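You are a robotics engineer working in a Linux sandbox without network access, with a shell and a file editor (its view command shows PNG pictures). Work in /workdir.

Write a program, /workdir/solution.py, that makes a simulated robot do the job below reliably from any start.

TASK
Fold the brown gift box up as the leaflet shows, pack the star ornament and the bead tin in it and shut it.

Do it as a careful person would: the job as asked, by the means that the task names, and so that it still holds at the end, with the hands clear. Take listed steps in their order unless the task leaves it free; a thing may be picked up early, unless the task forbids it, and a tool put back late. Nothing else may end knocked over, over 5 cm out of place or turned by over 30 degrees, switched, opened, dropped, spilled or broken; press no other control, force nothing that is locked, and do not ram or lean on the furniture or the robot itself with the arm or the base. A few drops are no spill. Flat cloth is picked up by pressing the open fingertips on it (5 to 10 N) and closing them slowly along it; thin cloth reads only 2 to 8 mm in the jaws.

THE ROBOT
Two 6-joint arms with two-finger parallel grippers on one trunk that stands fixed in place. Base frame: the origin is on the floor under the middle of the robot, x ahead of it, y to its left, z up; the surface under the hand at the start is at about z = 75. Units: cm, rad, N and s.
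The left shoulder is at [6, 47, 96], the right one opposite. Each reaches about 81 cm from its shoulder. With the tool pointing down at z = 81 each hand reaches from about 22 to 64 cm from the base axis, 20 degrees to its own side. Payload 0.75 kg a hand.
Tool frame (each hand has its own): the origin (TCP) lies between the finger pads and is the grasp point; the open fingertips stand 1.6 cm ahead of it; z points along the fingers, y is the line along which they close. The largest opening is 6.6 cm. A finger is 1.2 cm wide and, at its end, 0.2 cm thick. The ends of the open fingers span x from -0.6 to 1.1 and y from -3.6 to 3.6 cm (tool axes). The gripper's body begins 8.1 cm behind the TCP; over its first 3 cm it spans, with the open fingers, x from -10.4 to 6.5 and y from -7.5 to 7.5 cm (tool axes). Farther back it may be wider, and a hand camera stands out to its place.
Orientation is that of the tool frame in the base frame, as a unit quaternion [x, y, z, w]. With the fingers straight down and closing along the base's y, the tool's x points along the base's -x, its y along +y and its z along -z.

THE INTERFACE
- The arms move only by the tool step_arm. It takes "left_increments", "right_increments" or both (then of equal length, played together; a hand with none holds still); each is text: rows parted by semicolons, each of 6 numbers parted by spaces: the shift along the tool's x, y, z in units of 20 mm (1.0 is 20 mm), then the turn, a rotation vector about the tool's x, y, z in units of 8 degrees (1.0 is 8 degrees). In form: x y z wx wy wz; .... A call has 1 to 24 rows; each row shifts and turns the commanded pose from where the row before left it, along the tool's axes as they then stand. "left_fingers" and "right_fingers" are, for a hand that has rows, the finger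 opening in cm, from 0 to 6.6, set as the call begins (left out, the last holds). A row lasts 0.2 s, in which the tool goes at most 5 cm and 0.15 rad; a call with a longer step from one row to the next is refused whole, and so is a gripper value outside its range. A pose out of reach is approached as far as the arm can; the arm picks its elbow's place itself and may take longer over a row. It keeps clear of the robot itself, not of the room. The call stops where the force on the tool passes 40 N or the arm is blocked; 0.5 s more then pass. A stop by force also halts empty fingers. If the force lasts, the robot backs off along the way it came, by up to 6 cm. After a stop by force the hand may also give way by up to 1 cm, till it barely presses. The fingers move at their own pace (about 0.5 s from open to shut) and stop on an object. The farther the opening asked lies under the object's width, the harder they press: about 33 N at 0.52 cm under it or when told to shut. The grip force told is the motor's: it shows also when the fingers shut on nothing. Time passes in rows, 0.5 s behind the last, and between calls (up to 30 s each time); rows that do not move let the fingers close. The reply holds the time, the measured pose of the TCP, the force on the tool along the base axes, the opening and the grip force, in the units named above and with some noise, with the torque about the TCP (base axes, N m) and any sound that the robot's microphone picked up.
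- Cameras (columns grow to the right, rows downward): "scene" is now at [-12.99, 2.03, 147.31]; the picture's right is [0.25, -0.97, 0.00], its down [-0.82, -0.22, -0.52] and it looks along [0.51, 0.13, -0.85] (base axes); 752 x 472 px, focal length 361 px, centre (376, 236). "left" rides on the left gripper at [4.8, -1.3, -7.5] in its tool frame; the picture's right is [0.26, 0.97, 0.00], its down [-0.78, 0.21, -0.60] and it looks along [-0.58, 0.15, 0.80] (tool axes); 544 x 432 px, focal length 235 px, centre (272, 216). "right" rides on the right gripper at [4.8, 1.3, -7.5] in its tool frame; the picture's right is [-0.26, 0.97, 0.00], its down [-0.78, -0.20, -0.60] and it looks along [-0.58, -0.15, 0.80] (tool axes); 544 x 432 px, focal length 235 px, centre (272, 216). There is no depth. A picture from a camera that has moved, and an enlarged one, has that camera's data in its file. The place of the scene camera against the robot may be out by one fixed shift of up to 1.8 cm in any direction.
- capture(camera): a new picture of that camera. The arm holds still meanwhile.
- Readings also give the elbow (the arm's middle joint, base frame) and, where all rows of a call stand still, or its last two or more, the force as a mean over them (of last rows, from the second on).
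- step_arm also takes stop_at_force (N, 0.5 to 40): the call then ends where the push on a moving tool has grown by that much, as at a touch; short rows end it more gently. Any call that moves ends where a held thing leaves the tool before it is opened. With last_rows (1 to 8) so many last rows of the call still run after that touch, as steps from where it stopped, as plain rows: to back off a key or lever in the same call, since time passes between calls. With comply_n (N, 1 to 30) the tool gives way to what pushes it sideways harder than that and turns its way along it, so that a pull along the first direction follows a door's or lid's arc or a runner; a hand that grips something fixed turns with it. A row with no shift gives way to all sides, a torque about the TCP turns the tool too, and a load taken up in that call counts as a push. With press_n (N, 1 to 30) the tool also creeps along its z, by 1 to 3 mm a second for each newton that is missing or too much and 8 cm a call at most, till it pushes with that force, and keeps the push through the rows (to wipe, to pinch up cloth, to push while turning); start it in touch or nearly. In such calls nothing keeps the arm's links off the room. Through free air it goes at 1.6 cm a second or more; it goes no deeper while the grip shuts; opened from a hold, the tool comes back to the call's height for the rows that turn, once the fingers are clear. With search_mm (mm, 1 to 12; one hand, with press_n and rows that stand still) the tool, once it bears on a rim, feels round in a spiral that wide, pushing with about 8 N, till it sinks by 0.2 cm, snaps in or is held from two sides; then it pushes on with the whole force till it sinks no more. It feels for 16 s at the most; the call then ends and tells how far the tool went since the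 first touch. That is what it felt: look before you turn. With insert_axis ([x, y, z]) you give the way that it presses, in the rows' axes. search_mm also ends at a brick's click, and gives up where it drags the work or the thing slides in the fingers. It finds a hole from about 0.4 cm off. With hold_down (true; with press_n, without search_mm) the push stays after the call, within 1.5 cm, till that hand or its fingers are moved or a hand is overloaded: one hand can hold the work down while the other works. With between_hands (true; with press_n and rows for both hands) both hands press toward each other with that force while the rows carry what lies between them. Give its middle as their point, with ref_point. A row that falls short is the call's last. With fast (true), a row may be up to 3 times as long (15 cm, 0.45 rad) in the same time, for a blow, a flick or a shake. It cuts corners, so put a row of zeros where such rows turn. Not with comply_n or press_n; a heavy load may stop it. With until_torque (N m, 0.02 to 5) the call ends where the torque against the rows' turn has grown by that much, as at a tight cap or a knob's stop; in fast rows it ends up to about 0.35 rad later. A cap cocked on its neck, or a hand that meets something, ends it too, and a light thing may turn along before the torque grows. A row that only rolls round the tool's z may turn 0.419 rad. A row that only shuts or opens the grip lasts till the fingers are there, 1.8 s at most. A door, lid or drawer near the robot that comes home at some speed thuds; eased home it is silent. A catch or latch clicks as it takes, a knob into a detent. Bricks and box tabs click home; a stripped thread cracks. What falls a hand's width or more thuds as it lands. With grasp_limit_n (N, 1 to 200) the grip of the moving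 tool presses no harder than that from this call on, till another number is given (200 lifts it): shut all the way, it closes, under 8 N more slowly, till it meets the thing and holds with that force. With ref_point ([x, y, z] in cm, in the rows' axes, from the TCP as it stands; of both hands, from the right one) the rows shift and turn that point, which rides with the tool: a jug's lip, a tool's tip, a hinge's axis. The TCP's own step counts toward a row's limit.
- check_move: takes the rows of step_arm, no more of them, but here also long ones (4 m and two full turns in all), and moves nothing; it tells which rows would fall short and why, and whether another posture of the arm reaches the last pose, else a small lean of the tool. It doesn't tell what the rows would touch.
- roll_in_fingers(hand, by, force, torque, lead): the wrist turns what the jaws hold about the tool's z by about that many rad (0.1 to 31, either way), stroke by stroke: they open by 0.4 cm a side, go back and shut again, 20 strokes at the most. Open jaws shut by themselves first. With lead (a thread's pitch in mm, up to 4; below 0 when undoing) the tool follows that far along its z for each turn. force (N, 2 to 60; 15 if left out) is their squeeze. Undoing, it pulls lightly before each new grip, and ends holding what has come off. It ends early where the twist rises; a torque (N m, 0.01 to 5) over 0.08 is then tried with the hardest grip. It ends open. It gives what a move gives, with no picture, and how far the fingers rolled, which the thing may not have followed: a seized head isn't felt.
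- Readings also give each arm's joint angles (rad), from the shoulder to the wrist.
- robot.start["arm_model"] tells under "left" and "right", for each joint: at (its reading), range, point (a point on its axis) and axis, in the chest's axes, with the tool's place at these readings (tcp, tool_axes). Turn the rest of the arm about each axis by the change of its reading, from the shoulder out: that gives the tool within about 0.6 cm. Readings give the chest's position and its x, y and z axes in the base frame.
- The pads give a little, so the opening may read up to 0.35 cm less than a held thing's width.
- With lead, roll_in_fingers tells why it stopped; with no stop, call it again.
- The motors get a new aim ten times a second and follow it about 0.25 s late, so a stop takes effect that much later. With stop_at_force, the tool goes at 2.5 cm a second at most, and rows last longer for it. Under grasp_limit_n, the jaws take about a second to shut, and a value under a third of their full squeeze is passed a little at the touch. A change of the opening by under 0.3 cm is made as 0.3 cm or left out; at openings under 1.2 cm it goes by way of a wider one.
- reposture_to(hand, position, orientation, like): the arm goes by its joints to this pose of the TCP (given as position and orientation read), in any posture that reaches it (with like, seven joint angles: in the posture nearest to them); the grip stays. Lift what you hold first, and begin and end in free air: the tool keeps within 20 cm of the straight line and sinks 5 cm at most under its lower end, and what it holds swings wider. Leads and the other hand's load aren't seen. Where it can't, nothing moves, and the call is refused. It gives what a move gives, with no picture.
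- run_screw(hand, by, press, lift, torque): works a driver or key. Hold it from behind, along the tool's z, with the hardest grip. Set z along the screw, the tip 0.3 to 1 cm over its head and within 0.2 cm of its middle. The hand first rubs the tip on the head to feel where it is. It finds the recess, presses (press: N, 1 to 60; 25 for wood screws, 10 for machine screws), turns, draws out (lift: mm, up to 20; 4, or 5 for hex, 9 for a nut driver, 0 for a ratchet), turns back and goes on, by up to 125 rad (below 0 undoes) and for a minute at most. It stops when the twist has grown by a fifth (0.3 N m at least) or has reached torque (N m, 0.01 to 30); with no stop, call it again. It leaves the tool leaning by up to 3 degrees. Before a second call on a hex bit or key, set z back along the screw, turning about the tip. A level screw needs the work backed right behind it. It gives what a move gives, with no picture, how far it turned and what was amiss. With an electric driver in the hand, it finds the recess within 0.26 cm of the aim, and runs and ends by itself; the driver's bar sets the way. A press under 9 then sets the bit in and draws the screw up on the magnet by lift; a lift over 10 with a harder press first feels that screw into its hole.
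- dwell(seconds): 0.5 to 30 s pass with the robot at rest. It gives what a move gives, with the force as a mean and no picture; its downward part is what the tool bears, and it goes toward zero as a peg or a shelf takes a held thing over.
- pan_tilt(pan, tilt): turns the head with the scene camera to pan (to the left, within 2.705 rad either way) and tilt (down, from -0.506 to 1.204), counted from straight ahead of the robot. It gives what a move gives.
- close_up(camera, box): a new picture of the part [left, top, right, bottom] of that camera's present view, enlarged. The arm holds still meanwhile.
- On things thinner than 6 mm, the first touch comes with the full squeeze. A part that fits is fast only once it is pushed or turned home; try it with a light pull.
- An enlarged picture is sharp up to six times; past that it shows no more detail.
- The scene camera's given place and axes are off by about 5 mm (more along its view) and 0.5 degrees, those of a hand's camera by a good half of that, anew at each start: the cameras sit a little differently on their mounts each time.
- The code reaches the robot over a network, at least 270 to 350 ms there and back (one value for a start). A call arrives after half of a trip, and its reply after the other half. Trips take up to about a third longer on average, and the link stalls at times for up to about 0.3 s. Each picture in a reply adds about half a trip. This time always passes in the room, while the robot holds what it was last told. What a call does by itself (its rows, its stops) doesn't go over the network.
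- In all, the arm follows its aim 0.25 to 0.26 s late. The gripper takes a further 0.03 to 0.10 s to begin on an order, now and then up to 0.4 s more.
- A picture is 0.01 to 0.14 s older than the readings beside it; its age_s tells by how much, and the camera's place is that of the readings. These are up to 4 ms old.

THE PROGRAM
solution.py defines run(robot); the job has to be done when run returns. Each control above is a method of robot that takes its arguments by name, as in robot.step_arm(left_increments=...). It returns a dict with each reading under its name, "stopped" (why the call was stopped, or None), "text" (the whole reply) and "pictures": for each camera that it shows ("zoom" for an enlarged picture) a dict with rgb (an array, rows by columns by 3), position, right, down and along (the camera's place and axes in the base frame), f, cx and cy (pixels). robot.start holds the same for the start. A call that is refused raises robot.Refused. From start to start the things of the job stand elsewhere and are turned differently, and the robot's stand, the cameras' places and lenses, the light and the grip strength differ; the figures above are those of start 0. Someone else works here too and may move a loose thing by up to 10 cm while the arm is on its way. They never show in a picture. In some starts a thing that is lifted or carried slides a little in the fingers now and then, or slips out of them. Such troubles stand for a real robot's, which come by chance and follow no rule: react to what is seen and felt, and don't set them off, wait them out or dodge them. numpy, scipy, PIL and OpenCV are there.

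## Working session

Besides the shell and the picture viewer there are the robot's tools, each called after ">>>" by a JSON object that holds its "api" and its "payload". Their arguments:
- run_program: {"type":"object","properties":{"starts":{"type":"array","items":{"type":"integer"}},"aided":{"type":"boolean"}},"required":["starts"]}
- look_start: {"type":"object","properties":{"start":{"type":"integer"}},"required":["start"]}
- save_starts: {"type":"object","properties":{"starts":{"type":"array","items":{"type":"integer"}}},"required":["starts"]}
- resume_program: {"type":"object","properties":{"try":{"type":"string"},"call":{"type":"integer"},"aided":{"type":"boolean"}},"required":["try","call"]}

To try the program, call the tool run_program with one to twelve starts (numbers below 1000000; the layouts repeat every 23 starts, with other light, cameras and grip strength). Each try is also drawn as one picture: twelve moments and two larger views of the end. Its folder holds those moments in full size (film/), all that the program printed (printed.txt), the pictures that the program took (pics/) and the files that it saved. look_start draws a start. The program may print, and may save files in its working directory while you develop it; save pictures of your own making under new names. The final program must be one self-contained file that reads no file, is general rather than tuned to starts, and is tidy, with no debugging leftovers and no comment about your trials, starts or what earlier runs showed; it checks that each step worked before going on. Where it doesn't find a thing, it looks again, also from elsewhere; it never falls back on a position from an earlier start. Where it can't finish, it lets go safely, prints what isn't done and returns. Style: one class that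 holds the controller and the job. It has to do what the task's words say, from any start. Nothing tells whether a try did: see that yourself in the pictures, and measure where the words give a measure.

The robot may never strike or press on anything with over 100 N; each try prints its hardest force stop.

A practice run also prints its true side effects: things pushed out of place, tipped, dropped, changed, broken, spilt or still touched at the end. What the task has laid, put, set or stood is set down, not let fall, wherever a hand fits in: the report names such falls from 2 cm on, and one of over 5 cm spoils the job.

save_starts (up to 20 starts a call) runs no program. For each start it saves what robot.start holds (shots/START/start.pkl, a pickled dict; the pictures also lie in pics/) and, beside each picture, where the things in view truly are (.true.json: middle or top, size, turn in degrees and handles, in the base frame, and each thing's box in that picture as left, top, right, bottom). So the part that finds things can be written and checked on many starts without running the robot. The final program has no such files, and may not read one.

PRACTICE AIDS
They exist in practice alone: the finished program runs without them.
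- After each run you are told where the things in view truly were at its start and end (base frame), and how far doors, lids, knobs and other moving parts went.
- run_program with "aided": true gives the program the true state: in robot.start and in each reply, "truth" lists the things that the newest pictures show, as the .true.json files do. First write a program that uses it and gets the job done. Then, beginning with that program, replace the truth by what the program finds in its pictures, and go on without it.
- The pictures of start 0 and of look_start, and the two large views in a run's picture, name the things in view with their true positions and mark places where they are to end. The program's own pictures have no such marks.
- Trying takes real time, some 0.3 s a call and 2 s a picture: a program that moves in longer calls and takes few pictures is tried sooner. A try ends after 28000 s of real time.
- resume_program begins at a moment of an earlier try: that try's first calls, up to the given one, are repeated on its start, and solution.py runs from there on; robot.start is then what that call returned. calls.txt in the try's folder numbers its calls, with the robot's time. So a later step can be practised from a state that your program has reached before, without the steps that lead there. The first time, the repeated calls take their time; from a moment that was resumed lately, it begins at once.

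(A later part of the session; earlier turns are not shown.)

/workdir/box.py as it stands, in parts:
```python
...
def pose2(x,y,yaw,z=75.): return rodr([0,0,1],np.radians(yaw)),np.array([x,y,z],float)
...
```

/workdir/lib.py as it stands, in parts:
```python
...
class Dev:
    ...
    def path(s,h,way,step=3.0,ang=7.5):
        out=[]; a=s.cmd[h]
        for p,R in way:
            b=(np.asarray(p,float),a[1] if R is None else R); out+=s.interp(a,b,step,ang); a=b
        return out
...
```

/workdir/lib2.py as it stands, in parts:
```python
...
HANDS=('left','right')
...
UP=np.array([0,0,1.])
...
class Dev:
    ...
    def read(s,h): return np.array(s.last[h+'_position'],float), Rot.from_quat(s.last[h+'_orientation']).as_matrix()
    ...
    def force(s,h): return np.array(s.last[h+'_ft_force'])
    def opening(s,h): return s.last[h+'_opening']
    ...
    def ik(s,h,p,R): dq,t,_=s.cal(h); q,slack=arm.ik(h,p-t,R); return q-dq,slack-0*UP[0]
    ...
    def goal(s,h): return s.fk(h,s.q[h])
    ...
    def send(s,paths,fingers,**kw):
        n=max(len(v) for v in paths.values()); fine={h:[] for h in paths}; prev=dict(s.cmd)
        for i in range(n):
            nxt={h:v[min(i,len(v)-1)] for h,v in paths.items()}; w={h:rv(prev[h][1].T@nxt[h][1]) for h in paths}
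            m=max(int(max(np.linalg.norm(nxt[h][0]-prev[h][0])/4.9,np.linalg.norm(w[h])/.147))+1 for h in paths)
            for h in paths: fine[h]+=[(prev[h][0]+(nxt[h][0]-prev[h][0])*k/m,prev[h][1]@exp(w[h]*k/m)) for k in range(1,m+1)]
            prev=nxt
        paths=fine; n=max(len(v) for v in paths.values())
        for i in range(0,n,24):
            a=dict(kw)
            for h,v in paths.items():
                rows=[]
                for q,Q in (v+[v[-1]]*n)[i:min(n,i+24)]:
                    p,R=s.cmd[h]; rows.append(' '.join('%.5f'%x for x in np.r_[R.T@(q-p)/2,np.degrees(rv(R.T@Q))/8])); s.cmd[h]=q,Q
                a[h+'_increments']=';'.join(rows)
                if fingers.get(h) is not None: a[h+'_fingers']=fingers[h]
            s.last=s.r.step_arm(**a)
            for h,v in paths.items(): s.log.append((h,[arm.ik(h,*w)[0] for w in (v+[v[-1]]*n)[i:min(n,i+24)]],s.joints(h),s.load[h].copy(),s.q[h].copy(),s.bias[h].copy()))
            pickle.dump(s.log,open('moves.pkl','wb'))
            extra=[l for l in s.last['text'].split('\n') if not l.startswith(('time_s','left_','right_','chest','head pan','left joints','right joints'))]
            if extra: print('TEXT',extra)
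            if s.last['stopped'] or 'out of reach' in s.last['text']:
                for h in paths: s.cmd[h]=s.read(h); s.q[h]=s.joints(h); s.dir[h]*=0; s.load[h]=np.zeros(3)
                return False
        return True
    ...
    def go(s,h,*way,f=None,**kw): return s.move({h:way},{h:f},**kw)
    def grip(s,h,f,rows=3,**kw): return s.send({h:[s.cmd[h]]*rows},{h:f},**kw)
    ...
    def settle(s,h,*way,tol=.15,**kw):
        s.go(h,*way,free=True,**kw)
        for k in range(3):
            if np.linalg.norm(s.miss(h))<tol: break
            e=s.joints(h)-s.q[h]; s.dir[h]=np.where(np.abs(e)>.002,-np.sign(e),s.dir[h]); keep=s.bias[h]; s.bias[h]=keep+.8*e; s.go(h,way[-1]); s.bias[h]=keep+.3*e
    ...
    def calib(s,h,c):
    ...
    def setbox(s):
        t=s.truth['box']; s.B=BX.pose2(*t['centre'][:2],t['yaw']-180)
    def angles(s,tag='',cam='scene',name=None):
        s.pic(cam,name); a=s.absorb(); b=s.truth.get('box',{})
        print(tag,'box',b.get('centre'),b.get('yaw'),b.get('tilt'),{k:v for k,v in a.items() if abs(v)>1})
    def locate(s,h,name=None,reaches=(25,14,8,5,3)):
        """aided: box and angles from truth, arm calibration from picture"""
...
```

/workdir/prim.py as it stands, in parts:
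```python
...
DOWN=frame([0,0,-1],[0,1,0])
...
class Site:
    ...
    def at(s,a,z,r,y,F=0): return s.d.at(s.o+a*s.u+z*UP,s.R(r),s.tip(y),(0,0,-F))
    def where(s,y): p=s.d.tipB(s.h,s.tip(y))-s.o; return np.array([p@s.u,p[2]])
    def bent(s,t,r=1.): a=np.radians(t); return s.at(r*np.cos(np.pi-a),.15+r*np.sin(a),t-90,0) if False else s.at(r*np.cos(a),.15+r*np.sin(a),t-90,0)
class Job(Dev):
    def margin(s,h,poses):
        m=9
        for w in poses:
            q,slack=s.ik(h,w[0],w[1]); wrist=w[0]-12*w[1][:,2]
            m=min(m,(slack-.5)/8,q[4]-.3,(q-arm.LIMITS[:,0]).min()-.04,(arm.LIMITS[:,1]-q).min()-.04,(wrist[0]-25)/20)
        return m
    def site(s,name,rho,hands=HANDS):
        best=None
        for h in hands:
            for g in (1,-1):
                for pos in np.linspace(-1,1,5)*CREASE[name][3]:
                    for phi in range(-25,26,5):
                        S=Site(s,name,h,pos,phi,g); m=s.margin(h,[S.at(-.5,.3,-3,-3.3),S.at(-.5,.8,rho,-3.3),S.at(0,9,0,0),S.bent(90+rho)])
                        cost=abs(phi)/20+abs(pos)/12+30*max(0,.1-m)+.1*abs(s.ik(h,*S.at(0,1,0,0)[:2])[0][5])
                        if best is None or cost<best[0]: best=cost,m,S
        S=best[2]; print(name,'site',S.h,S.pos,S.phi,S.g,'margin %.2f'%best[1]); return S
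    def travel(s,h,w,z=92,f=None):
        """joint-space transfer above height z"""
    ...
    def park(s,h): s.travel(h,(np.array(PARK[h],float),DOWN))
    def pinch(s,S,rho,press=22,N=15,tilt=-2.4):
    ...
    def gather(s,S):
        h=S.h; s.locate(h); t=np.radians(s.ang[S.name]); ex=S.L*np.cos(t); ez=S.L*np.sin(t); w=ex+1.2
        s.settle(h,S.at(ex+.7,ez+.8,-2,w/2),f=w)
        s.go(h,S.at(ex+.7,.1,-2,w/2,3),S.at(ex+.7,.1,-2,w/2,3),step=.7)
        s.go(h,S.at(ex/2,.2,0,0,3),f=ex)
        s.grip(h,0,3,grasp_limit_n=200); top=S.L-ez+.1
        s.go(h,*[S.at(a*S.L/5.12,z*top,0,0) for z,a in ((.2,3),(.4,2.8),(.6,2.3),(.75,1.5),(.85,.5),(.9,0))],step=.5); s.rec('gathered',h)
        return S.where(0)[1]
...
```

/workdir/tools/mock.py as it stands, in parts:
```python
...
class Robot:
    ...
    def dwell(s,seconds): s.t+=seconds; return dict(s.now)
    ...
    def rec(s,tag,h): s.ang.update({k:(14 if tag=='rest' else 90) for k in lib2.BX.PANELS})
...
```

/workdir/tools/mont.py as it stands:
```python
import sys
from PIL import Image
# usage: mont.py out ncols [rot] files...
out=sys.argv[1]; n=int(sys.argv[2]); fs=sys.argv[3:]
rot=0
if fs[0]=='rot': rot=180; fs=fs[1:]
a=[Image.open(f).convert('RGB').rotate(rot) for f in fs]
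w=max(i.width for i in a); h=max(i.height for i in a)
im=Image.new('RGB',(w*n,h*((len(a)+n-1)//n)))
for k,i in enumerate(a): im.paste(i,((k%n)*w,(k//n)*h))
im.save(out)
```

View /workdir/m.png

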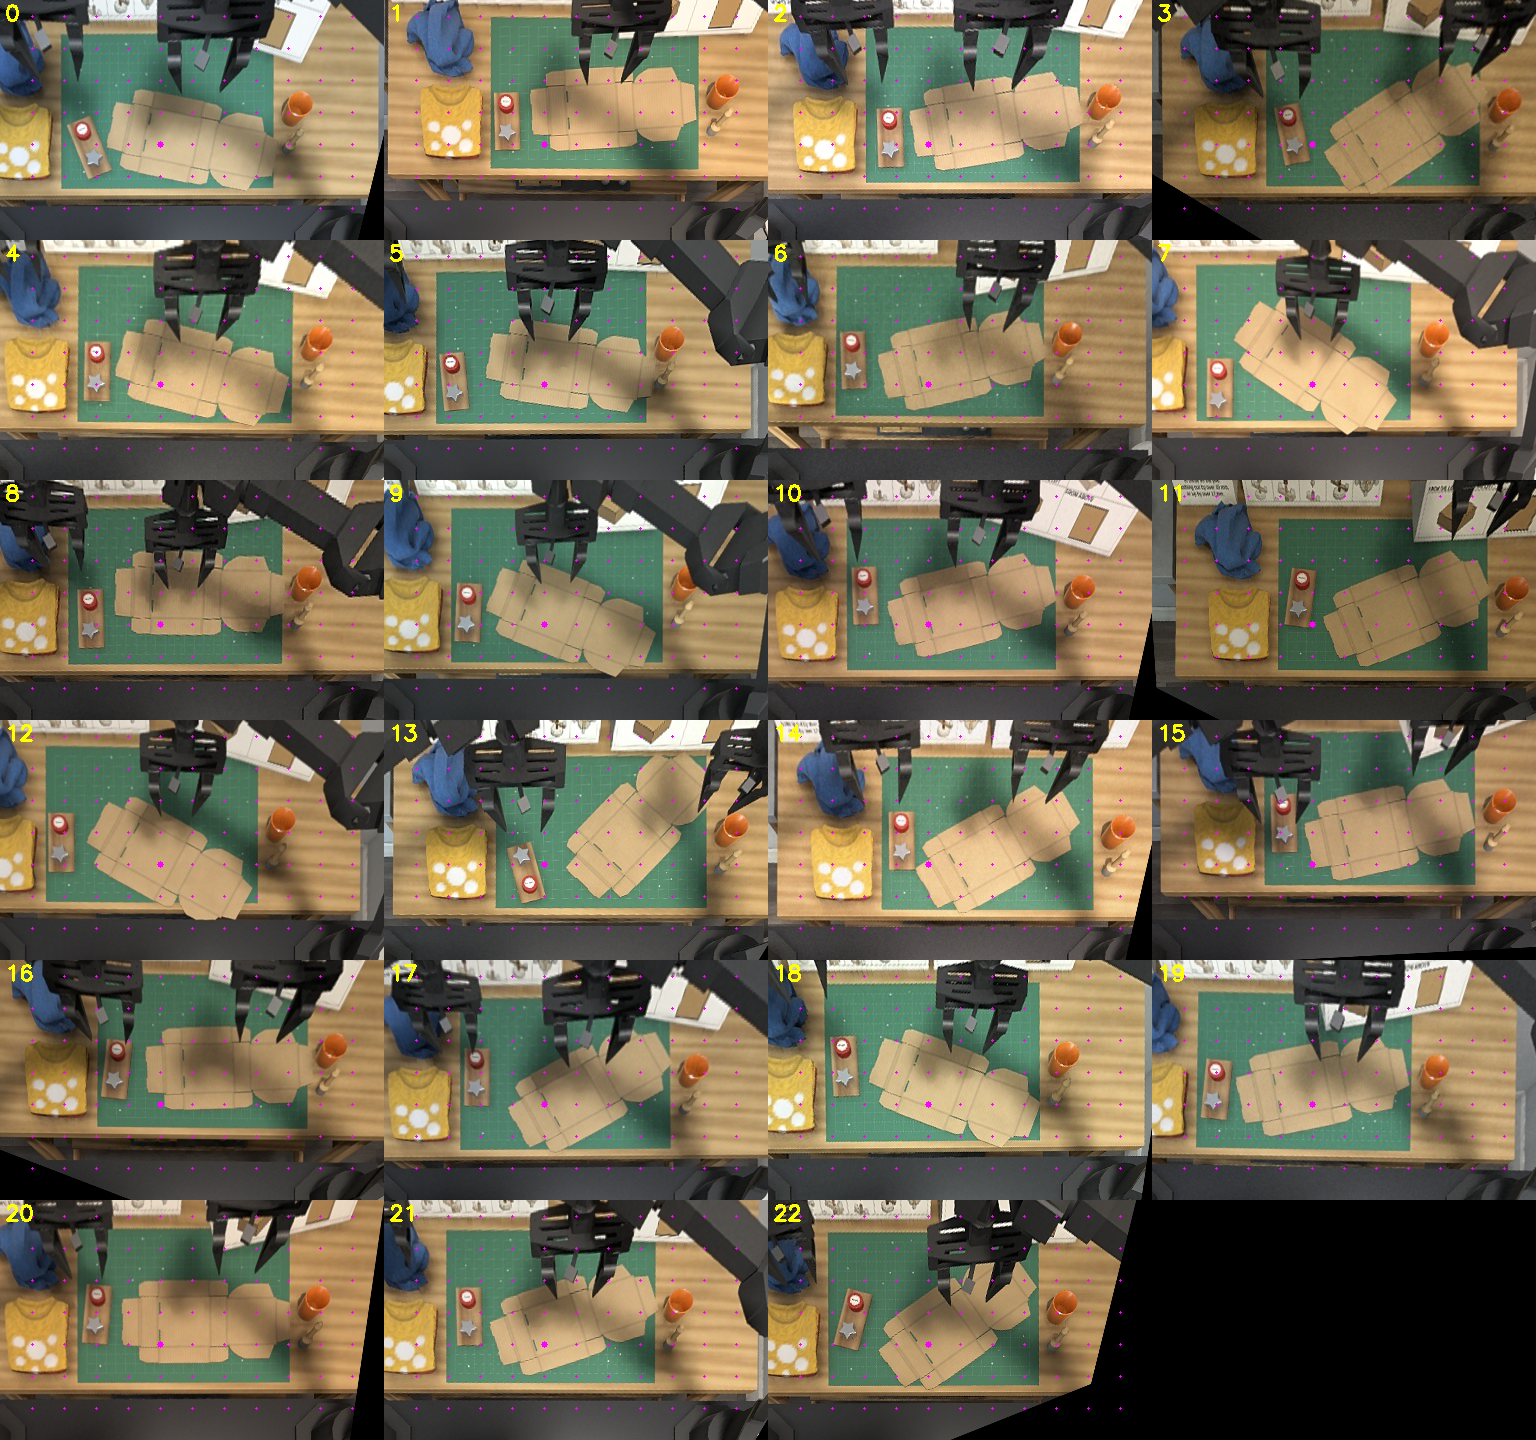

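```bash
cd /workdir; head -12 runs/024_start0/calls.txt | cut -c1-200
cat > dev.py <<'E'
from prim import *
import os
class Count:
    def __init__(s,r,n=0): s._r=r; s.n=n; s.start=r.start; s.Refused=r.Refused
    def __getattr__(s,k):
        f=getattr(s._r,k)
        def g(**a): s.n+=1; return f(**a)
        return g
def begin(cls,robot,ck=None):
    d=cls(Count(robot))
    if ck:
        st=pickle.load(open(ck,'rb')); d.r.n=st.pop('calls'); d.__dict__.update(st)
    else:
        for k in HANDS: d.calib(k,robot.start['pictures'][k])
        d.angles(); d.setbox()
    return d
def ckpt(d,name):
    st={k:v for k,v in d.__dict__.items() if k not in ('r','log')}; st['last']={k:v for k,v in d.last.items() if k!='pictures'}; st['calls']=d.r.n
    pickle.dump(st,open(f'ck_{name}.pkl','wb')); print('CKPT',name,'call',d.r.n,'t',d.last['time_s'])
E
cat > solution.py <<'E'
import sys; sys.path.insert(0,'/workdir')
from dev import *
class J(Job):
    def carry(s,h,x,y,yaw,lift=.3):
        p,R=s.goal(h); A,a=s.B; N,n=BX.pose2(x,y,yaw); Q=N@A.T
        s.go(h,(p+UP*lift,R),(Q@(p-a)+n+UP*lift,Q@R),(Q@(p-a)+n,Q@R),step=1.5,turn=4); s.B=N,n
    def overfold(s,S,r,F=28,lim=200):
        h=S.h
        s.go(h,*[S.bent(x,r) for x in np.linspace(90,133,7)]); s.rec('bent',h)
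        for t,f in ((145,.5),(155,.75),(167,1),(175,1.2)):
            a=np.radians(t); s.go(h,S.at(r*np.cos(a)-.2,.15+r*np.sin(a),43,0,F*f),f=0,grasp_limit_n=lim,wait=1); s.rec('over %d'%t,h); print('    ',S.where(0),s.force(h))
        s.go(h,S.bent(133,r),*[S.bent(x,r) for x in np.linspace(133,90,5)],f=0,grasp_limit_n=200); s.rec('back',h)
def run(robot):
    d=begin(J,robot)
    d.park('left')
    d.travel('right',d.at([0,-8,10],DOWN,[0,0,0])); d.locate('right')
    d.travel('right',d.at([0,-12,8],rot([0,0,1],70)@rot([1,0,0],20)@DOWN,[0,0,0])); d.locate('right')
    for name,lim in (('sideL',200),('sideR',14)):
        S=d.site(name,45,['right']); h=S.h
        for k in range(3):
            d.pinch(S,42)
            if d.ang[name]>14: break
        r=d.gather(S)
        if d.ang[name]<60: d.grip(h,6.6); continue
        print('r',r); d.carry(h,37,-5,0); d.rec('carried',h)
        ckpt(d,name)
        d.overfold(S,r-.15,lim=lim)
        d.carry(h,37,-5,0)
        d.grip(h,2.5); d.go(h,S.at(0,8,0,0),free=True); d.rec('rest',h)
    ckpt(d,'sides')
E
python tools/mock.py 0
```

```text
1 0.2 s capture
2 3.5 s step_arm
3 6.1 s step_arm
4 6.4 s capture
5 11.7 s step_arm
6 12.0 s capture
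7 17.4 s step_arm
8 19.6 s step_arm
9 21.3 s step_arm
10 21.6 s capture
11 23.4 s step_arm
12 23.7 s capture
 box [42.7, -3.7, 75.1] 168.0 0 {}
sideL site right 6.0 0 1 margin 0.10Traceback (most recent call last):
  File "/workdir/tools/mock.py", line 29, in <module>
    r=Robot(int(n)); runpy.run_path('/workdir/solution.py')['run'](r); print('time',r.t)
                     ~~~~~~~~~~~~~~~~~~~~~~~~~~~~~~~~~~~~~~~~~~~~~^^^
  File "/workdir/solution.py", line 21, in run
    d.pinch(S,42)
    ~~~~~~~^^^^^^
  File "/workdir/prim.py", line 53, in pinch
    s.go(h,*[S.at(a+m,.3,tilt,-w2/2,press)]*6,*[S.at(a+m,.3+max(r,0)*.004,r,-w2/2,press) for r in np.linspace(tilt,rho,8)[1:]],f=0,grasp_limit_n=N)
    ~~~~^^^^^^^^^^^^^^^^^^^^^^^^^^^^^^^^^^^^^^^^^^^^^^^^^^^^^^^^^^^^^^^^^^^^^^^^^^^^^^^^^^^^^^^^^^^^^^^^^^^^^^^^^^^^^^^^^^^^^^^^^^^^^^^^^^^^^^^^^^^
  File "/workdir/lib2.py", line 84, in go
    def go(s,h,*way,f=None,**kw): return s.move({h:way},{h:f},**kw)
                                         ~~~~~~^^^^^^^^^^^^^^^^^^^^
  File "/workdir/lib2.py", line 79, in move
    plans={h:s.plan(h,w,step,turn) for h,w in ways.items()}
             ~~~~~~^^^^^^^^^^^^^^^
  File "/workdir/lib2.py", line 39, in plan
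    if slack<.3 or q[2]<.2 or q[4]<.25 or (q<arm.LIMITS[:,0]+.03).any() or (q>arm.LIMITS[:,1]-.03).any() or np.abs(q-q0).max()>1: raise Short(f'{h} {q} slack {slack} p {p}')
                                                                                                                                  ^^^^^^^^^^^^^^^^^^^^^^^^^^^^^^^^^^^^^^^^^^^
lib2.Short: right [ 0.86  0.81  1.41 -0.81  0.78 -3.09] slack 10.761407686976995 p [ 50.   -11.77  78.34]
```

```bash
cd /workdir; python - <<'E'
s=open('prim.py').read()
s=s.replace("""        m=9
        for w in poses:
            q,slack=s.ik(h,w[0],w[1]); wrist=w[0]-12*w[1][:,2]
""","""        m=9; q0=None
        for w in poses:
            q,slack=s.ik(h,w[0],w[1]); wrist=w[0]-12*w[1][:,2]
            if q0 is not None and np.abs(q-q0).max()>3.3: m=min(m,-1)
            q0=q
""").replace("+.1*abs(s.ik(h,*S.at(0,1,0,0)[:2])[0][5])","+.3*abs(s.ik(h,*S.at(0,1,0,0)[:2])[0][5])")
open('prim.py','w').write(s)
E
python tools/mock.py 0
```

```text
 box [42.7, -3.7, 75.1] 168.0 0 {}
sideL site right 6.0 5 -1 margin 0.12
r 4.822315550008128
CKPT sideL call 37 t 0.0
     [-5.19  1.25] [-0.1  0.4  0.2]
     [-6.07 -0.45] [-0.1  0.4  0.2]
     [-6.88 -2.31] [-0.1  0.4  0.2]
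     [-7.39 -3.69] [-0.1  0.4  0.2]
sideR site right -3.0 0 1 margin 0.04
r 3.762734562867678
CKPT sideR call 79 t 0.0
     [-3.43  0.78] [-0.1  0.4  0.2]
     [-3.58 -0.74] [-0.1  0.4  0.2]
     [-3.64 -2.43] [-0.1  0.4  0.2]
     [-3.55 -3.7 ] [-0.1  0.4  0.2]
CKPT sides call 88 t 0.0
time 169.24999999999997
```

>>> {"api": "run_program", "payload": {"starts": [0], "aided": true}}

```text
start 0: the program crashed; ended at 137 s after 73 calls; force stops 2, the hardest at 40 N; side effects: gift box right side is still touched; picture: runs/025_start0/film.png
truly, at the start (base frame, cm): brown gift box middle [42.7, -3.7, 75.1], turned 168.0 degrees; star ornament middle [35.1, 19.8, 76.4], turned -58.0 degrees; brown gift box inside top [42.7, -3.9, 75.3], turned 168.0 degrees; bead tin middle [43.7, 23.2, 76.4], turned -68.0 degrees; brown gift box right back ear middle [30.6, -12.1, 75.1], turned to 0.0 degrees (shut 90.0, open 0.0); ornament board middle [39.5, 21.5, 75.3], turned -68.0 degrees; brown gift box right side middle [32.7, -1.6, 75.1], turned to -0.0 degrees (shut 90.0, open 0.0); brown gift box right front ear middle [35.0, 8.9, 75.1], turned to -0.0 degrees (shut 90.0, open 0.0); brown gift box back wall middle [40.5, -14.2, 75.1], turned to -0.0 degrees (shut 90.0, open 0.0); brown gift box inner wall middle [46.1, 12.4, 75.1], turned to 0.0 degrees (shut 90.0, open 0.0); brown gift box right lid wing middle [29.4, -22.6, 75.1], turned to 0.0 degrees (shut 90.0, open 0.0); brown gift box wall top middle [45.5, 9.6, 75.1], turned to -0.0 degrees (shut 90.0, open 0.0); brown gift box front wall middle [44.9, 6.8, 75.1], turned to -0.0 degrees (shut 90.0, open 0.0); folded yellow t-shirt middle [40.0, 41.5, 78.1], turned -89.0 degrees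; brown gift box lid middle [38.4, -24.2, 75.1], turned to 0.0 degrees (shut 90.0, open 0.0); folded red t-shirt middle [41.0, 41.9, 76.0], turned -91.0 degrees
truly, at the end (base frame, cm): brown gift box middle [37.0, -4.8, 75.2], turned -179.0 degrees; star ornament middle [35.1, 19.9, 76.4], turned -59.0 degrees; brown gift box inside top [37.0, -5.0, 75.3], turned -179.0 degrees; bead tin middle [43.7, 23.2, 76.4], turned -69.0 degrees; brown gift box right side middle [31.1, -4.9, 77.1], turned to 130.4 degrees (shut 90.0, open 0.0); brown gift box right front ear middle [30.8, 5.8, 77.2], turned to -0.0 degrees (shut 90.0, open 0.0); brown gift box right back ear middle [31.3, -15.6, 77.1], turned to -0.0 degrees (shut 90.0, open 0.0); brown gift box left side middle [45.1, -4.6, 77.7], turned to 81.6 degrees (shut 90.0, open 0.0); brown gift box front wall middle [36.8, 5.9, 75.2], turned to 0.3 degrees (shut 90.0, open 0.0); brown gift box back wall middle [37.3, -15.5, 75.1], turned to 0.3 degrees (shut 90.0, open 0.0); brown gift box wall top middle [36.8, 8.8, 75.3], turned to -0.2 degrees (shut 90.0, open 0.0); brown gift box left front ear middle [45.0, 6.1, 77.7], turned to -3.9 degrees (shut 90.0, open 0.0); brown gift box left back ear middle [45.5, -15.3, 77.6], turned to -4.2 degrees (shut 90.0, open 0.0); brown gift box inner wall middle [36.7, 11.7, 75.3], turned to -0.1 degrees (shut 90.0, open 0.0); brown gift box lid middle [37.5, -25.7, 75.2], turned to -0.0 degrees (shut 90.0, open 0.0); brown gift box right lid wing middle [28.3, -26.2, 75.2], turned to 0.7 degrees (shut 90.0, open 0.0)
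truly, parts that move: brown gift box right back ear turns from 90 (shut) to 0 (open) degrees: 0 at the start, 0 to 0.8 on the way, -0 at the end; brown gift box right side turns from 90 (shut) to 0 (open) degrees: -0 at the start, -0 to 130.4 on the way, 130.4 at the end; brown gift box right front ear turns from 90 (shut) to 0 (open) degrees: -0 at the start, -0 to 0.3 on the way, -0 at the end; brown gift box back wall turns from 90 (shut) to 0 (open) degrees: -0 at the start, -0.4 to 0.3 on the way, 0.3 at the end; brown gift box inner wall turns from 90 (shut) to 0 (open) degrees: 0 at the start, -0.1 to 0 on the way, -0.1 at the end; brown gift box right lid wing turns from 90 (shut) to 0 (open) degrees: 0 at the start, 0 to 0.7 on the way, 0.7 at the end; brown gift box wall top turns from 90 (shut) to 0 (open) degrees: -0 at the start, -0.2 to -0 on the way, -0.2 at the end; brown gift box front wall turns from 90 (shut) to 0 (open) degrees: -0 at the start, -0 to 0.8 on the way, 0.3 at the end
0 miss [ 0. -0.  0.]
TEXT ['stops so far: 2, the hardest at 40 N']
rest box [37.2, -4.8, 75.1] 180.0 0 {'sideR': 14.1, 'sideL': 82.3, 'fearL': -4.1, 'bearL': -4.4} op 6.55 0.0 miss [ 0.3  -0.05  0.2 ]
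TEXT ['stops so far: 2, the hardest at 40 N']
TEXT ['stops so far: 2, the hardest at 40 N']
TEXT ['stops so far: 2, the hardest at 40 N']
TEXT ['stops so far: 2, the hardest at 40 N']
TEXT ['stops so far: 2, the hardest at 40 N']
TEXT ['stops so far: 2, the hardest at 40 N']
gathered box [38.6, -4.5, 75.1] 179.0 0 {'sideR': 71.7, 'sideL': 81.7, 'fearL': -3.9, 'bearL': -4.2} op 0.39 33.2 miss [-0.08  0.45  0.56]
r 4.130118251437324
TEXT ['stops so far: 2, the hardest at 40 N']
carried box [36.9, -5.1, 75.1] -179.0 0 {'sideR': 80.3, 'sideL': 81.7, 'fearL': -3.9, 'bearL': -4.2} op 0.27 33.4 miss [0.58 0.27 0.77]
CKPT sideR call 71 t 132.2
TEXT ['stops so far: 2, the hardest at 40 N']
bent box [37.0, -4.8, 75.2] -179.0 0 {'sideR': 130.4, 'sideL': 81.6, 'fearL': -3.9, 'bearL': -4.2} op 0.2 33.3 miss [0.23 0.21 0.4 ]
Traceback (most recent call last):
  File "solution.py", line 27, in run
    d.overfold(S,r-.15,lim=lim)
    ~~~~~~~~~~^^^^^^^^^^^^^^^^^
  File "solution.py", line 11, in overfold
    a=np.radians(t); s.go(h,S.at(r*np.cos(a)-.2,.15+r*np.sin(a),43,0,F*f),f=0,grasp_limit_n=lim,wait=1); s.rec('over %d'%t,h); print('    ',S.where(0),s.force(h))
                     ~~~~^^^^^^^^^^^^^^^^^^^^^^^^^^^^^^^^^^^^^^^^^^^^^^^^^^^^^^^^^^^^^^^^^^^^^^^^^^^^^^
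  File "/workdir/lib2.py", line 84, in go
    def go(s,h,*way,f=None,**kw): return s.move({h:way},{h:f},**kw)
                                         ~~~~~~^^^^^^^^^^^^^^^^^^^^
  File "/workdir/lib2.py", line 79, in move
    plans={h:s.plan(h,w,step,turn) for h,w in ways.items()}
             ~~~~~~^^^^^^^^^^^^^^^
  File "/workdir/lib2.py", line 39, in plan
    if slack<.3 or q[2]<.2 or q[4]<.25 or (q<arm.LIMITS[:,0]+.03).any() or (q>arm.LIMITS[:,1]-.03).any() or np.abs(q-q0).max()>1: raise Short(f'{h} {q} slack {slack} p {p}')
                                                                                                                                  ^^^^^^^^^^^^^^^^^^^^^^^^^^^^^^^^^^^^^^^^^^^
lib2.Short: right [ 0.79  1.21  0.61  0.57  1.87 -0.8 ] slack 1.3227113776077957 p [33.9  -4.47 78.6 ]
```

```bash
cd /workdir; sed -i "s/'left joints','right joints'))/'left joints','right joints','stops so far'))/" lib2.py; grep -v "stops so far: . the" runs/025_start0/printed.txt | grep -v "^TEXT \['stops so far" | cut -c1-260 | head -40; cd runs/025_start0; python ../../tools/mont.py ../../m.png 4 r0[3-9].png r1[0-4].png
```

```text
 box [42.7, -3.7, 75.1] 168.0 0 {}
sideL site right 6.0 5 -1 margin 0.14
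rolled box [42.7, -4.2, 75.1] 166.0 0 {'sideL': 4.4} op 1.83 0.1 miss [-1.15 -0.88 -1.57]
rest box [41.8, -4.2, 75.1] 167.0 0 {'sideL': 4.7} op 6.55 0.0 miss [ 0.09 -0.11  0.24]
rolled box [41.6, -4.4, 75.1] 165.0 0 {'sideL': 45.9} op 4.76 12.3 miss [-0.22 -0.53 -0.48]
rest box [41.0, -4.4, 75.1] 165.0 0 {'sideL': 18.8} op 6.59 0.1 miss [-0.14 -0.19  0.03]
gathered box [41.4, -4.3, 75.2] 164.0 0 {'sideL': 89.3} op 0.2 32.6 miss [0.3  0.12 0.35]
r 3.5556431302050413
carried box [36.9, -4.9, 75.2] 180.0 0 {'sideL': 89.5} op 0.2 33.3 miss [0.2  0.17 0.37]
CKPT sideL call 34 t 68.5
bent box [36.7, -4.8, 75.2] -180.0 0 {'sideL': 131.5} op 0.2 33.4 miss [-0.07  0.4   0.25]
over 145 box [36.6, -4.9, 75.1] -180.0 0 {'bearL': -1.5, 'sideL': 135.8, 'fearL': -1.5} op 0.2 33.4 miss [0.5  0.13 0.49]
     [-2.39  2.59] [ 4.4  2.  12.1]
over 155 box [36.5, -5.0, 75.1] -180.0 0 {'bearL': -5.6, 'sideL': 139.1, 'fearL': -5.4} op 0.23 33.3 miss [0.68 0.18 0.87]
     [-2.5   2.46] [ 6.1  2.9 18.4]
over 167 box [36.5, -5.0, 75.1] -180.0 0 {'bearL': -12.5, 'sideL': 142.8, 'fearL': -12.4} op 0.31 32.9 miss [0.81 0.26 1.32]
     [-2.7   2.24] [ 4.1  0.7 28. ]
over 175 box [36.5, -5.0, 75.1] -180.0 0 {'bearL': -6.2, 'sideL': 136.4, 'fearL': -6.1} op 0.2 32.8 miss [-0.  0.  0.]
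     [-2.43  2.56] [ 1.5 -0.6  5.4]
back box [36.2, -5.0, 75.2] -180.0 0 {'bearL': -4.4, 'sideL': 90.4, 'fearL': -4.2} op 0.2 33.4 miss [-0.21  0.14  0.02]
rest box [36.6, -4.9, 75.1] -180.0 0 {'bearL': -4.4, 'sideL': 82.6, 'fearL': -4.2} op 2.5 0.2 miss [-0.36 -0.02 -0.56]
sideR site right 0.0 0 1 margin 0.02
rolled box [36.9, -4.8, 75.1] 180.0 0 {'sideR': 14.1, 'sideL': 82.3, 'fearL': -4.1, 'bearL': -4.4} op 5.69 0.0 miss [ 0. -0.  0.]
rest box [37.2, -4.8, 75.1] 180.0 0 {'sideR': 14.1, 'sideL': 82.3, 'fearL': -4.1, 'bearL': -4.4} op 6.55 0.0 miss [ 0.3  -0.05  0.2 ]
gathered box [38.6, -4.5, 75.1] 179.0 0 {'sideR': 71.7, 'sideL': 81.7, 'fearL': -3.9, 'bearL': -4.2} op 0.39 33.2 miss [-0.08  0.45  0.56]
r 4.130118251437324
carried box [36.9, -5.1, 75.1] -179.0 0 {'sideR': 80.3, 'sideL': 81.7, 'fearL': -3.9, 'bearL': -4.2} op 0.27 33.4 miss [0.58 0.27 0.77]
CKPT sideR call 71 t 132.2
bent box [37.0, -4.8, 75.2] -179.0 0 {'sideR': 130.4, 'sideL': 81.6, 'fearL': -3.9, 'bearL': -4.2} op 0.2 33.3 miss [0.23 0.21 0.4 ]
Traceback (most recent call last):
  File "solution.py", line 27, in run
    d.overfold(S,r-.15,lim=lim)
    ~~~~~~~~~~^^^^^^^^^^^^^^^^^
  File "solution.py", line 11, in overfold
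    a=np.radians(t); s.go(h,S.at(r*np.cos(a)-.2,.15+r*np.sin(a),43,0,F*f),f=0,grasp_limit_n=lim,wait=1); s.rec('over %d'%t,h); print('    ',S.where(0),s.force(h))
                     ~~~~^^^^^^^^^^^^^^^^^^^^^^^^^^^^^^^^^^^^^^^^^^^^^^^^^^^^^^^^^^^^^^^^^^^^^^^^^^^^^^
```

View /workdir/m.png

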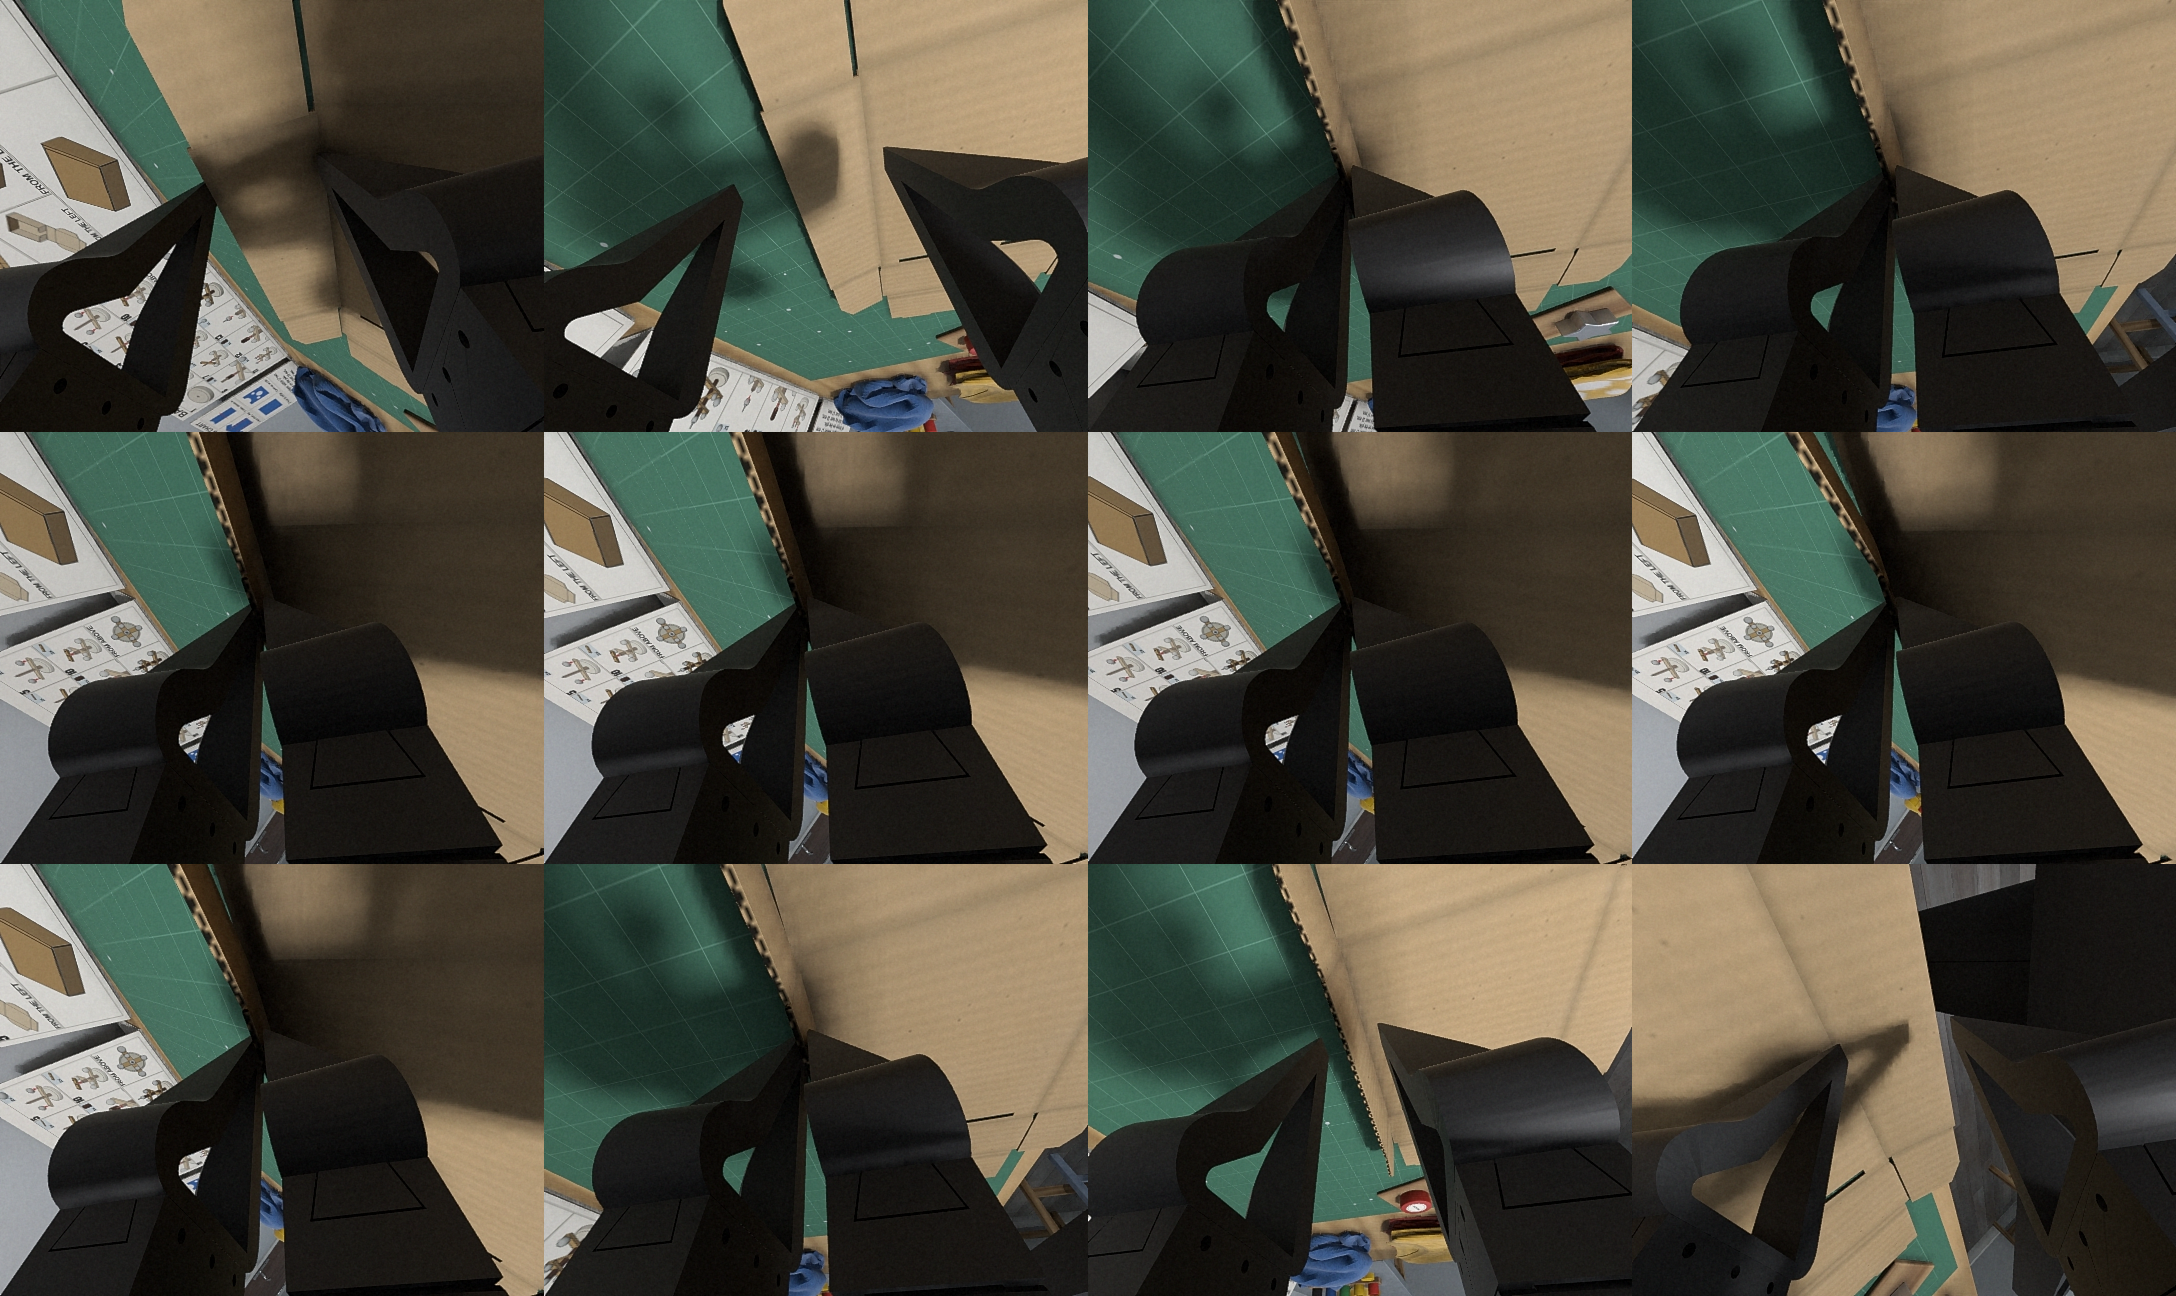

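```bash
cd /workdir; grep -n "stopp\|force" runs/025_start0/printed.txt | head; sed -n 34,60p runs/025_start0/calls.txt | tr '\n' ';'
python - <<'E'
s=open('solution.py').read()
s=s[:s.index('def run')]+'''def run(robot):
    d=begin(J,robot,'/workdir/runs/025_start0/ck_sideL.pkl'); h='right'
    S=Site(d,'sideL',h,6,5,-1); r=3.4
    for t,hold,rep in ((125,0,1),(125,0,3),(125,10,1),(125,30,1),(125,30,1),(135,0,1),(135,20,1)):
        for k in range(rep):
            d.go(h,*[S.bent(x,r) for x in np.linspace(90,t,6)])
            if hold: d.r.dwell(seconds=hold)
            if k==rep-1: d.rec('bent %d %d %d'%(t,hold,rep),h)
            d.go(h,*[S.bent(x,r) for x in np.linspace(t,90,6)])
        d.go(h,S.at(1.3,r,0,0),f=5,wait=2); d.rec('     rest',h)
        d.go(h,S.bent(90,r),f=0,wait=2)
    d.go(h,S.at(1.3,r,0,0),f=5,wait=2); d.rec('     rest',h); d.r.dwell(seconds=30); d.rec('     later',h)
'''
open('solution.py','w').write(s)
E
```

```text
18:TEXT ['stops so far: 1, the hardest at 40 N', 'stopped in row 2 (right hand): the force on the tool passed its limit at 40 N (the readings are from after the stop); the commanded pose is now the measured one']
34:TEXT ['stops so far: 2, the hardest at 40 N', 'stopped in row 13 (right hand): the force on the tool passed its limit at 40 N (the readings are from after the stop); the commanded pose is now the measured one']
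60:    a=np.radians(t); s.go(h,S.at(r*np.cos(a)-.2,.15+r*np.sin(a),43,0,F*f),f=0,grasp_limit_n=lim,wait=1); s.rec('over %d'%t,h); print('    ',S.where(0),s.force(h))
34 68.9 s capture;35 72.6 s step_arm;36 72.9 s capture;37 74.7 s step_arm;38 75.1 s capture;39 76.7 s step_arm;40 77.1 s capture;41 78.8 s step_arm;42 79.1 s capture;43 80.6 s step_arm;44 80.9 s capture;45 83.9 s step_arm;46 84.2 s capture;47 85.8 s step_arm;48 88.9 s step_arm;49 90.2 s step_arm;50 90.5 s capture;51 94.4 s step_arm;52 94.7 s capture;53 96.4 s step_arm;54 97.5 s step_arm;55 98.6 s step_arm;56 99.8 s step_arm;57 101.9 s step_arm;58 110.3 s step_arm;59 110.7 s capture;60 113.5 s step_arm;
```

>>> {"api": "resume_program", "payload": {"try": "025_start0", "call": 34, "aided": true}}

```text
start 0: the program ran to its end; ended at 278 s after 54 calls; force stops 0; side effects: none; picture: runs/026_start0/film.png
truly, at the start (base frame, cm): brown gift box middle [42.7, -3.7, 75.1], turned 168.0 degrees; star ornament middle [35.1, 19.8, 76.4], turned -58.0 degrees; brown gift box inside top [42.7, -3.9, 75.3], turned 168.0 degrees; bead tin middle [43.7, 23.2, 76.4], turned -68.0 degrees; brown gift box right back ear middle [30.6, -12.1, 75.1], turned to 0.0 degrees (shut 90.0, open 0.0); ornament board middle [39.5, 21.5, 75.3], turned -68.0 degrees; brown gift box right side middle [32.7, -1.6, 75.1], turned to -0.0 degrees (shut 90.0, open 0.0); brown gift box right front ear middle [35.0, 8.9, 75.1], turned to -0.0 degrees (shut 90.0, open 0.0); brown gift box back wall middle [40.5, -14.2, 75.1], turned to -0.0 degrees (shut 90.0, open 0.0); brown gift box inner wall middle [46.1, 12.4, 75.1], turned to 0.0 degrees (shut 90.0, open 0.0); brown gift box right lid wing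 middle [29.4, -22.6, 75.1], turned to 0.0 degrees (shut 90.0, open 0.0); brown gift box wall top middle [45.5, 9.6, 75.1], turned to -0.0 degrees (shut 90.0, open 0.0); brown gift box front wall middle [44.9, 6.8, 75.1], turned to -0.0 degrees (shut 90.0, open 0.0); folded yellow t-shirt middle [40.0, 41.5, 78.1], turned -89.0 degrees; brown gift box lid middle [38.4, -24.2, 75.1], turned to 0.0 degrees (shut 90.0, open 0.0); folded red t-shirt middle [41.0, 41.9, 76.0], turned -91.0 degrees
truly, at the end (base frame, cm): brown gift box middle [33.4, -4.8, 75.2], turned 179.0 degrees; star ornament middle [35.0, 20.3, 76.4], turned -60.0 degrees; brown gift box inside top [33.4, -4.9, 75.3], turned 179.0 degrees; bead tin middle [43.7, 23.4, 76.4], turned -71.0 degrees; brown gift box left side middle [41.5, -4.8, 77.7], turned to 80.1 degrees (shut 90.0, open 0.0); brown gift box left back ear middle [41.4, -15.5, 77.7], turned to -0.7 degrees (shut 90.0, open 0.0); brown gift box back wall middle [33.3, -15.5, 75.2], turned to -0.0 degrees (shut 90.0, open 0.0); brown gift box left front ear middle [41.6, 5.9, 77.7], turned to -0.6 degrees (shut 90.0, open 0.0); brown gift box left lid wing middle [42.4, -26.1, 75.2], turned to 0.1 degrees (shut 90.0, open 0.0); brown gift box lid middle [33.2, -25.7, 75.1], turned to 0.0 degrees (shut 90.0, open 0.0); brown gift box front wall middle [33.5, 6.0, 75.2], turned to 0.4 degrees (shut 90.0, open 0.0); brown gift box right side middle [23.2, -4.6, 75.2], turned to 0.8 degrees (shut 90.0, open 0.0); brown gift box right back ear middle [23.1, -15.3, 75.2], turned to 0.6 degrees (shut 90.0, open 0.0); brown gift box wall top middle [33.6, 8.9, 75.2], turned to -0.0 degrees (shut 90.0, open 0.0); brown gift box inner wall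 middle [33.6, 11.7, 75.2], turned to -0.0 degrees (shut 90.0, open 0.0); brown gift box right lid wing middle [24.0, -25.9, 75.2], turned to 0.7 degrees (shut 90.0, open 0.0)
truly, parts that move: brown gift box right back ear turns from 90 (shut) to 0 (open) degrees: 0 at the start, 0 to 0.7 on the way, 0.6 at the end; brown gift box right side turns from 90 (shut) to 0 (open) degrees: -0 at the start, -0 to 1 on the way, 0.8 at the end; brown gift box right front ear turns from 90 (shut) to 0 (open) degrees: -0 at the start, -0 to 0.6 on the way, 0.6 at the end; brown gift box back wall turns from 90 (shut) to 0 (open) degrees: -0 at the start, -1 to 0.5 on the way, -0 at the end; brown gift box inner wall turns from 90 (shut) to 0 (open) degrees: 0 at the start, 0 to 0 on the way, -0 at the end; brown gift box right lid wing turns from 90 (shut) to 0 (open) degrees: 0 at the start, 0 to 0.8 on the way, 0.7 at the end; brown gift box wall top turns from 90 (shut) to 0 (open) degrees: -0 at the start, -0.1 to -0 on the way, -0 at the end; brown gift box front wall turns from 90 (shut) to 0 (open) degrees: -0 at the start, -0 to 0.7 on the way, 0.4 at the end
bent 125 0 1 box [36.7, -4.7, 75.4] 180.0 1 {'sideL': 123.1} op 0.2 33.3 miss [-0.07  0.3   0.42]
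     rest box [36.7, -4.7, 75.2] 180.0 0 {'sideL': 64.6} op 4.99 0.1 miss [0.01 0.04 0.02]
bent 125 0 3 box [36.8, -4.5, 75.3] -180.0 1 {'sideL': 123.6} op 0.2 32.7 miss [0.01 0.58 0.58]
     rest box [36.8, -4.6, 75.1] 180.0 0 {'sideL': 71.4} op 5.03 0.1 miss [0.09 0.01 0.13]
bent 125 10 1 box [36.3, -4.5, 75.3] -180.0 1 {'sideL': 123.3} op 0.2 32.5 miss [-0.14  0.28  0.27]
     rest box [36.1, -4.4, 75.2] 180.0 0 {'sideL': 72.5} op 5.03 0.0 miss [-0.18  0.15  0.06]
bent 125 30 1 box [35.5, -4.3, 75.3] -180.0 1 {'sideL': 122.9} op 0.2 33.2 miss [-0.19  0.3   0.4 ]
     rest box [35.3, -4.2, 75.2] 180.0 0 {'sideL': 72.5} op 4.99 0.0 miss [-0.06  0.07  0.12]
bent 125 30 1 box [34.8, -4.1, 75.2] -180.0 0 {'sideL': 124.0} op 0.2 32.7 miss [-0.15  0.32  0.44]
     rest box [34.6, -4.0, 75.2] 180.0 0 {'sideL': 73.2} op 5.03 0.1 miss [-0.05  0.13  0.07]
bent 135 0 1 box [34.3, -3.9, 75.3] 180.0 1 {'sideL': 133.2} op 0.2 33.3 miss [-0.23  0.49  0.35]
     rest box [34.2, -4.1, 75.2] 180.0 0 {'sideL': 76.3} op 4.99 0.0 miss [-0.15  0.09  0.07]
bent 135 20 1 box [33.7, -4.3, 75.1] 180.0 0 {'sideL': 134.7} op 0.2 32.4 miss [-0.4   0.45  0.36]
     rest box [33.6, -4.6, 75.2] -180.0 0 {'sideL': 80.1} op 5.03 0.1 miss [-0.02  0.17  0.14]
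     rest box [33.4, -4.8, 75.2] 179.0 0 {'sideL': 80.1} op 5.03 0.0 miss [ 0.   -0.02  0.13]
     later box [33.4, -4.8, 75.2] 179.0 0 {'sideL': 80.1} op 5.03 0.0 miss [ 0.   -0.02  0.13]
```

```bash
cd /workdir
python - <<'E'
s=open('solution.py').read()
s=s[:s.index('def run')]+'''
    def pinch2(s,S,rho,press=20,N=15,tilt=-2.4,split=True):
        h=S.h; t=np.radians(s.ang.get(S.name,0)); L=S.L*np.cos(t); w=min(6.6,L+1.2); a=-.55
        def rec(tag):
            s.rec(tag,h); o=s.opening(h)/2; print('        in',S.where(-o),'out',S.where(o),'F',s.B[0].T@s.force(h))
        s.travel(h,S.at(a,3,tilt,-w/2),f=6.6); s.locate(h)
        s.settle(h,S.at(a,1.1,tilt,-w/2),f=w)
        s.go(h,S.at(a,.3,tilt,-w/2),S.at(a,.3,tilt,-w/2,press),step=.5); rec('down')
        w2=L+.35; m=(w-w2)/2
        s.go(h,*[S.at(a+m,.3,tilt,-w2/2,press)]*6,f=0,grasp_limit_n=N); rec('closed')
        for r in np.linspace(tilt,rho,7)[1:]:
            s.go(h,S.at(a+m,.3+max(r,0)*.004,r,-w2/2,press),f=0,grasp_limit_n=N); rec('roll %d'%r)
        s.go(h,*[S.at(a+m,.8,rho,-w2/2)]*2,S.at(a,4,0,-3.3),f=6.6,free=True); s.rec('rest',h)
def run(robot):
    d=begin(J,robot)
    d.park('left')
    d.travel('right',d.at([0,-8,10],DOWN,[0,0,0])); d.locate('right')
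    d.travel('right',d.at([0,-12,8],rot([0,0,1],70)@rot([1,0,0],20)@DOWN,[0,0,0])); d.locate('right')
    for name in ('sideL','wingL'):
        S=d.site(name,45,['right']); d.pinch2(S,42)
'''
open('solution.py','w').write(s)
E
```

```text
(no output)
```

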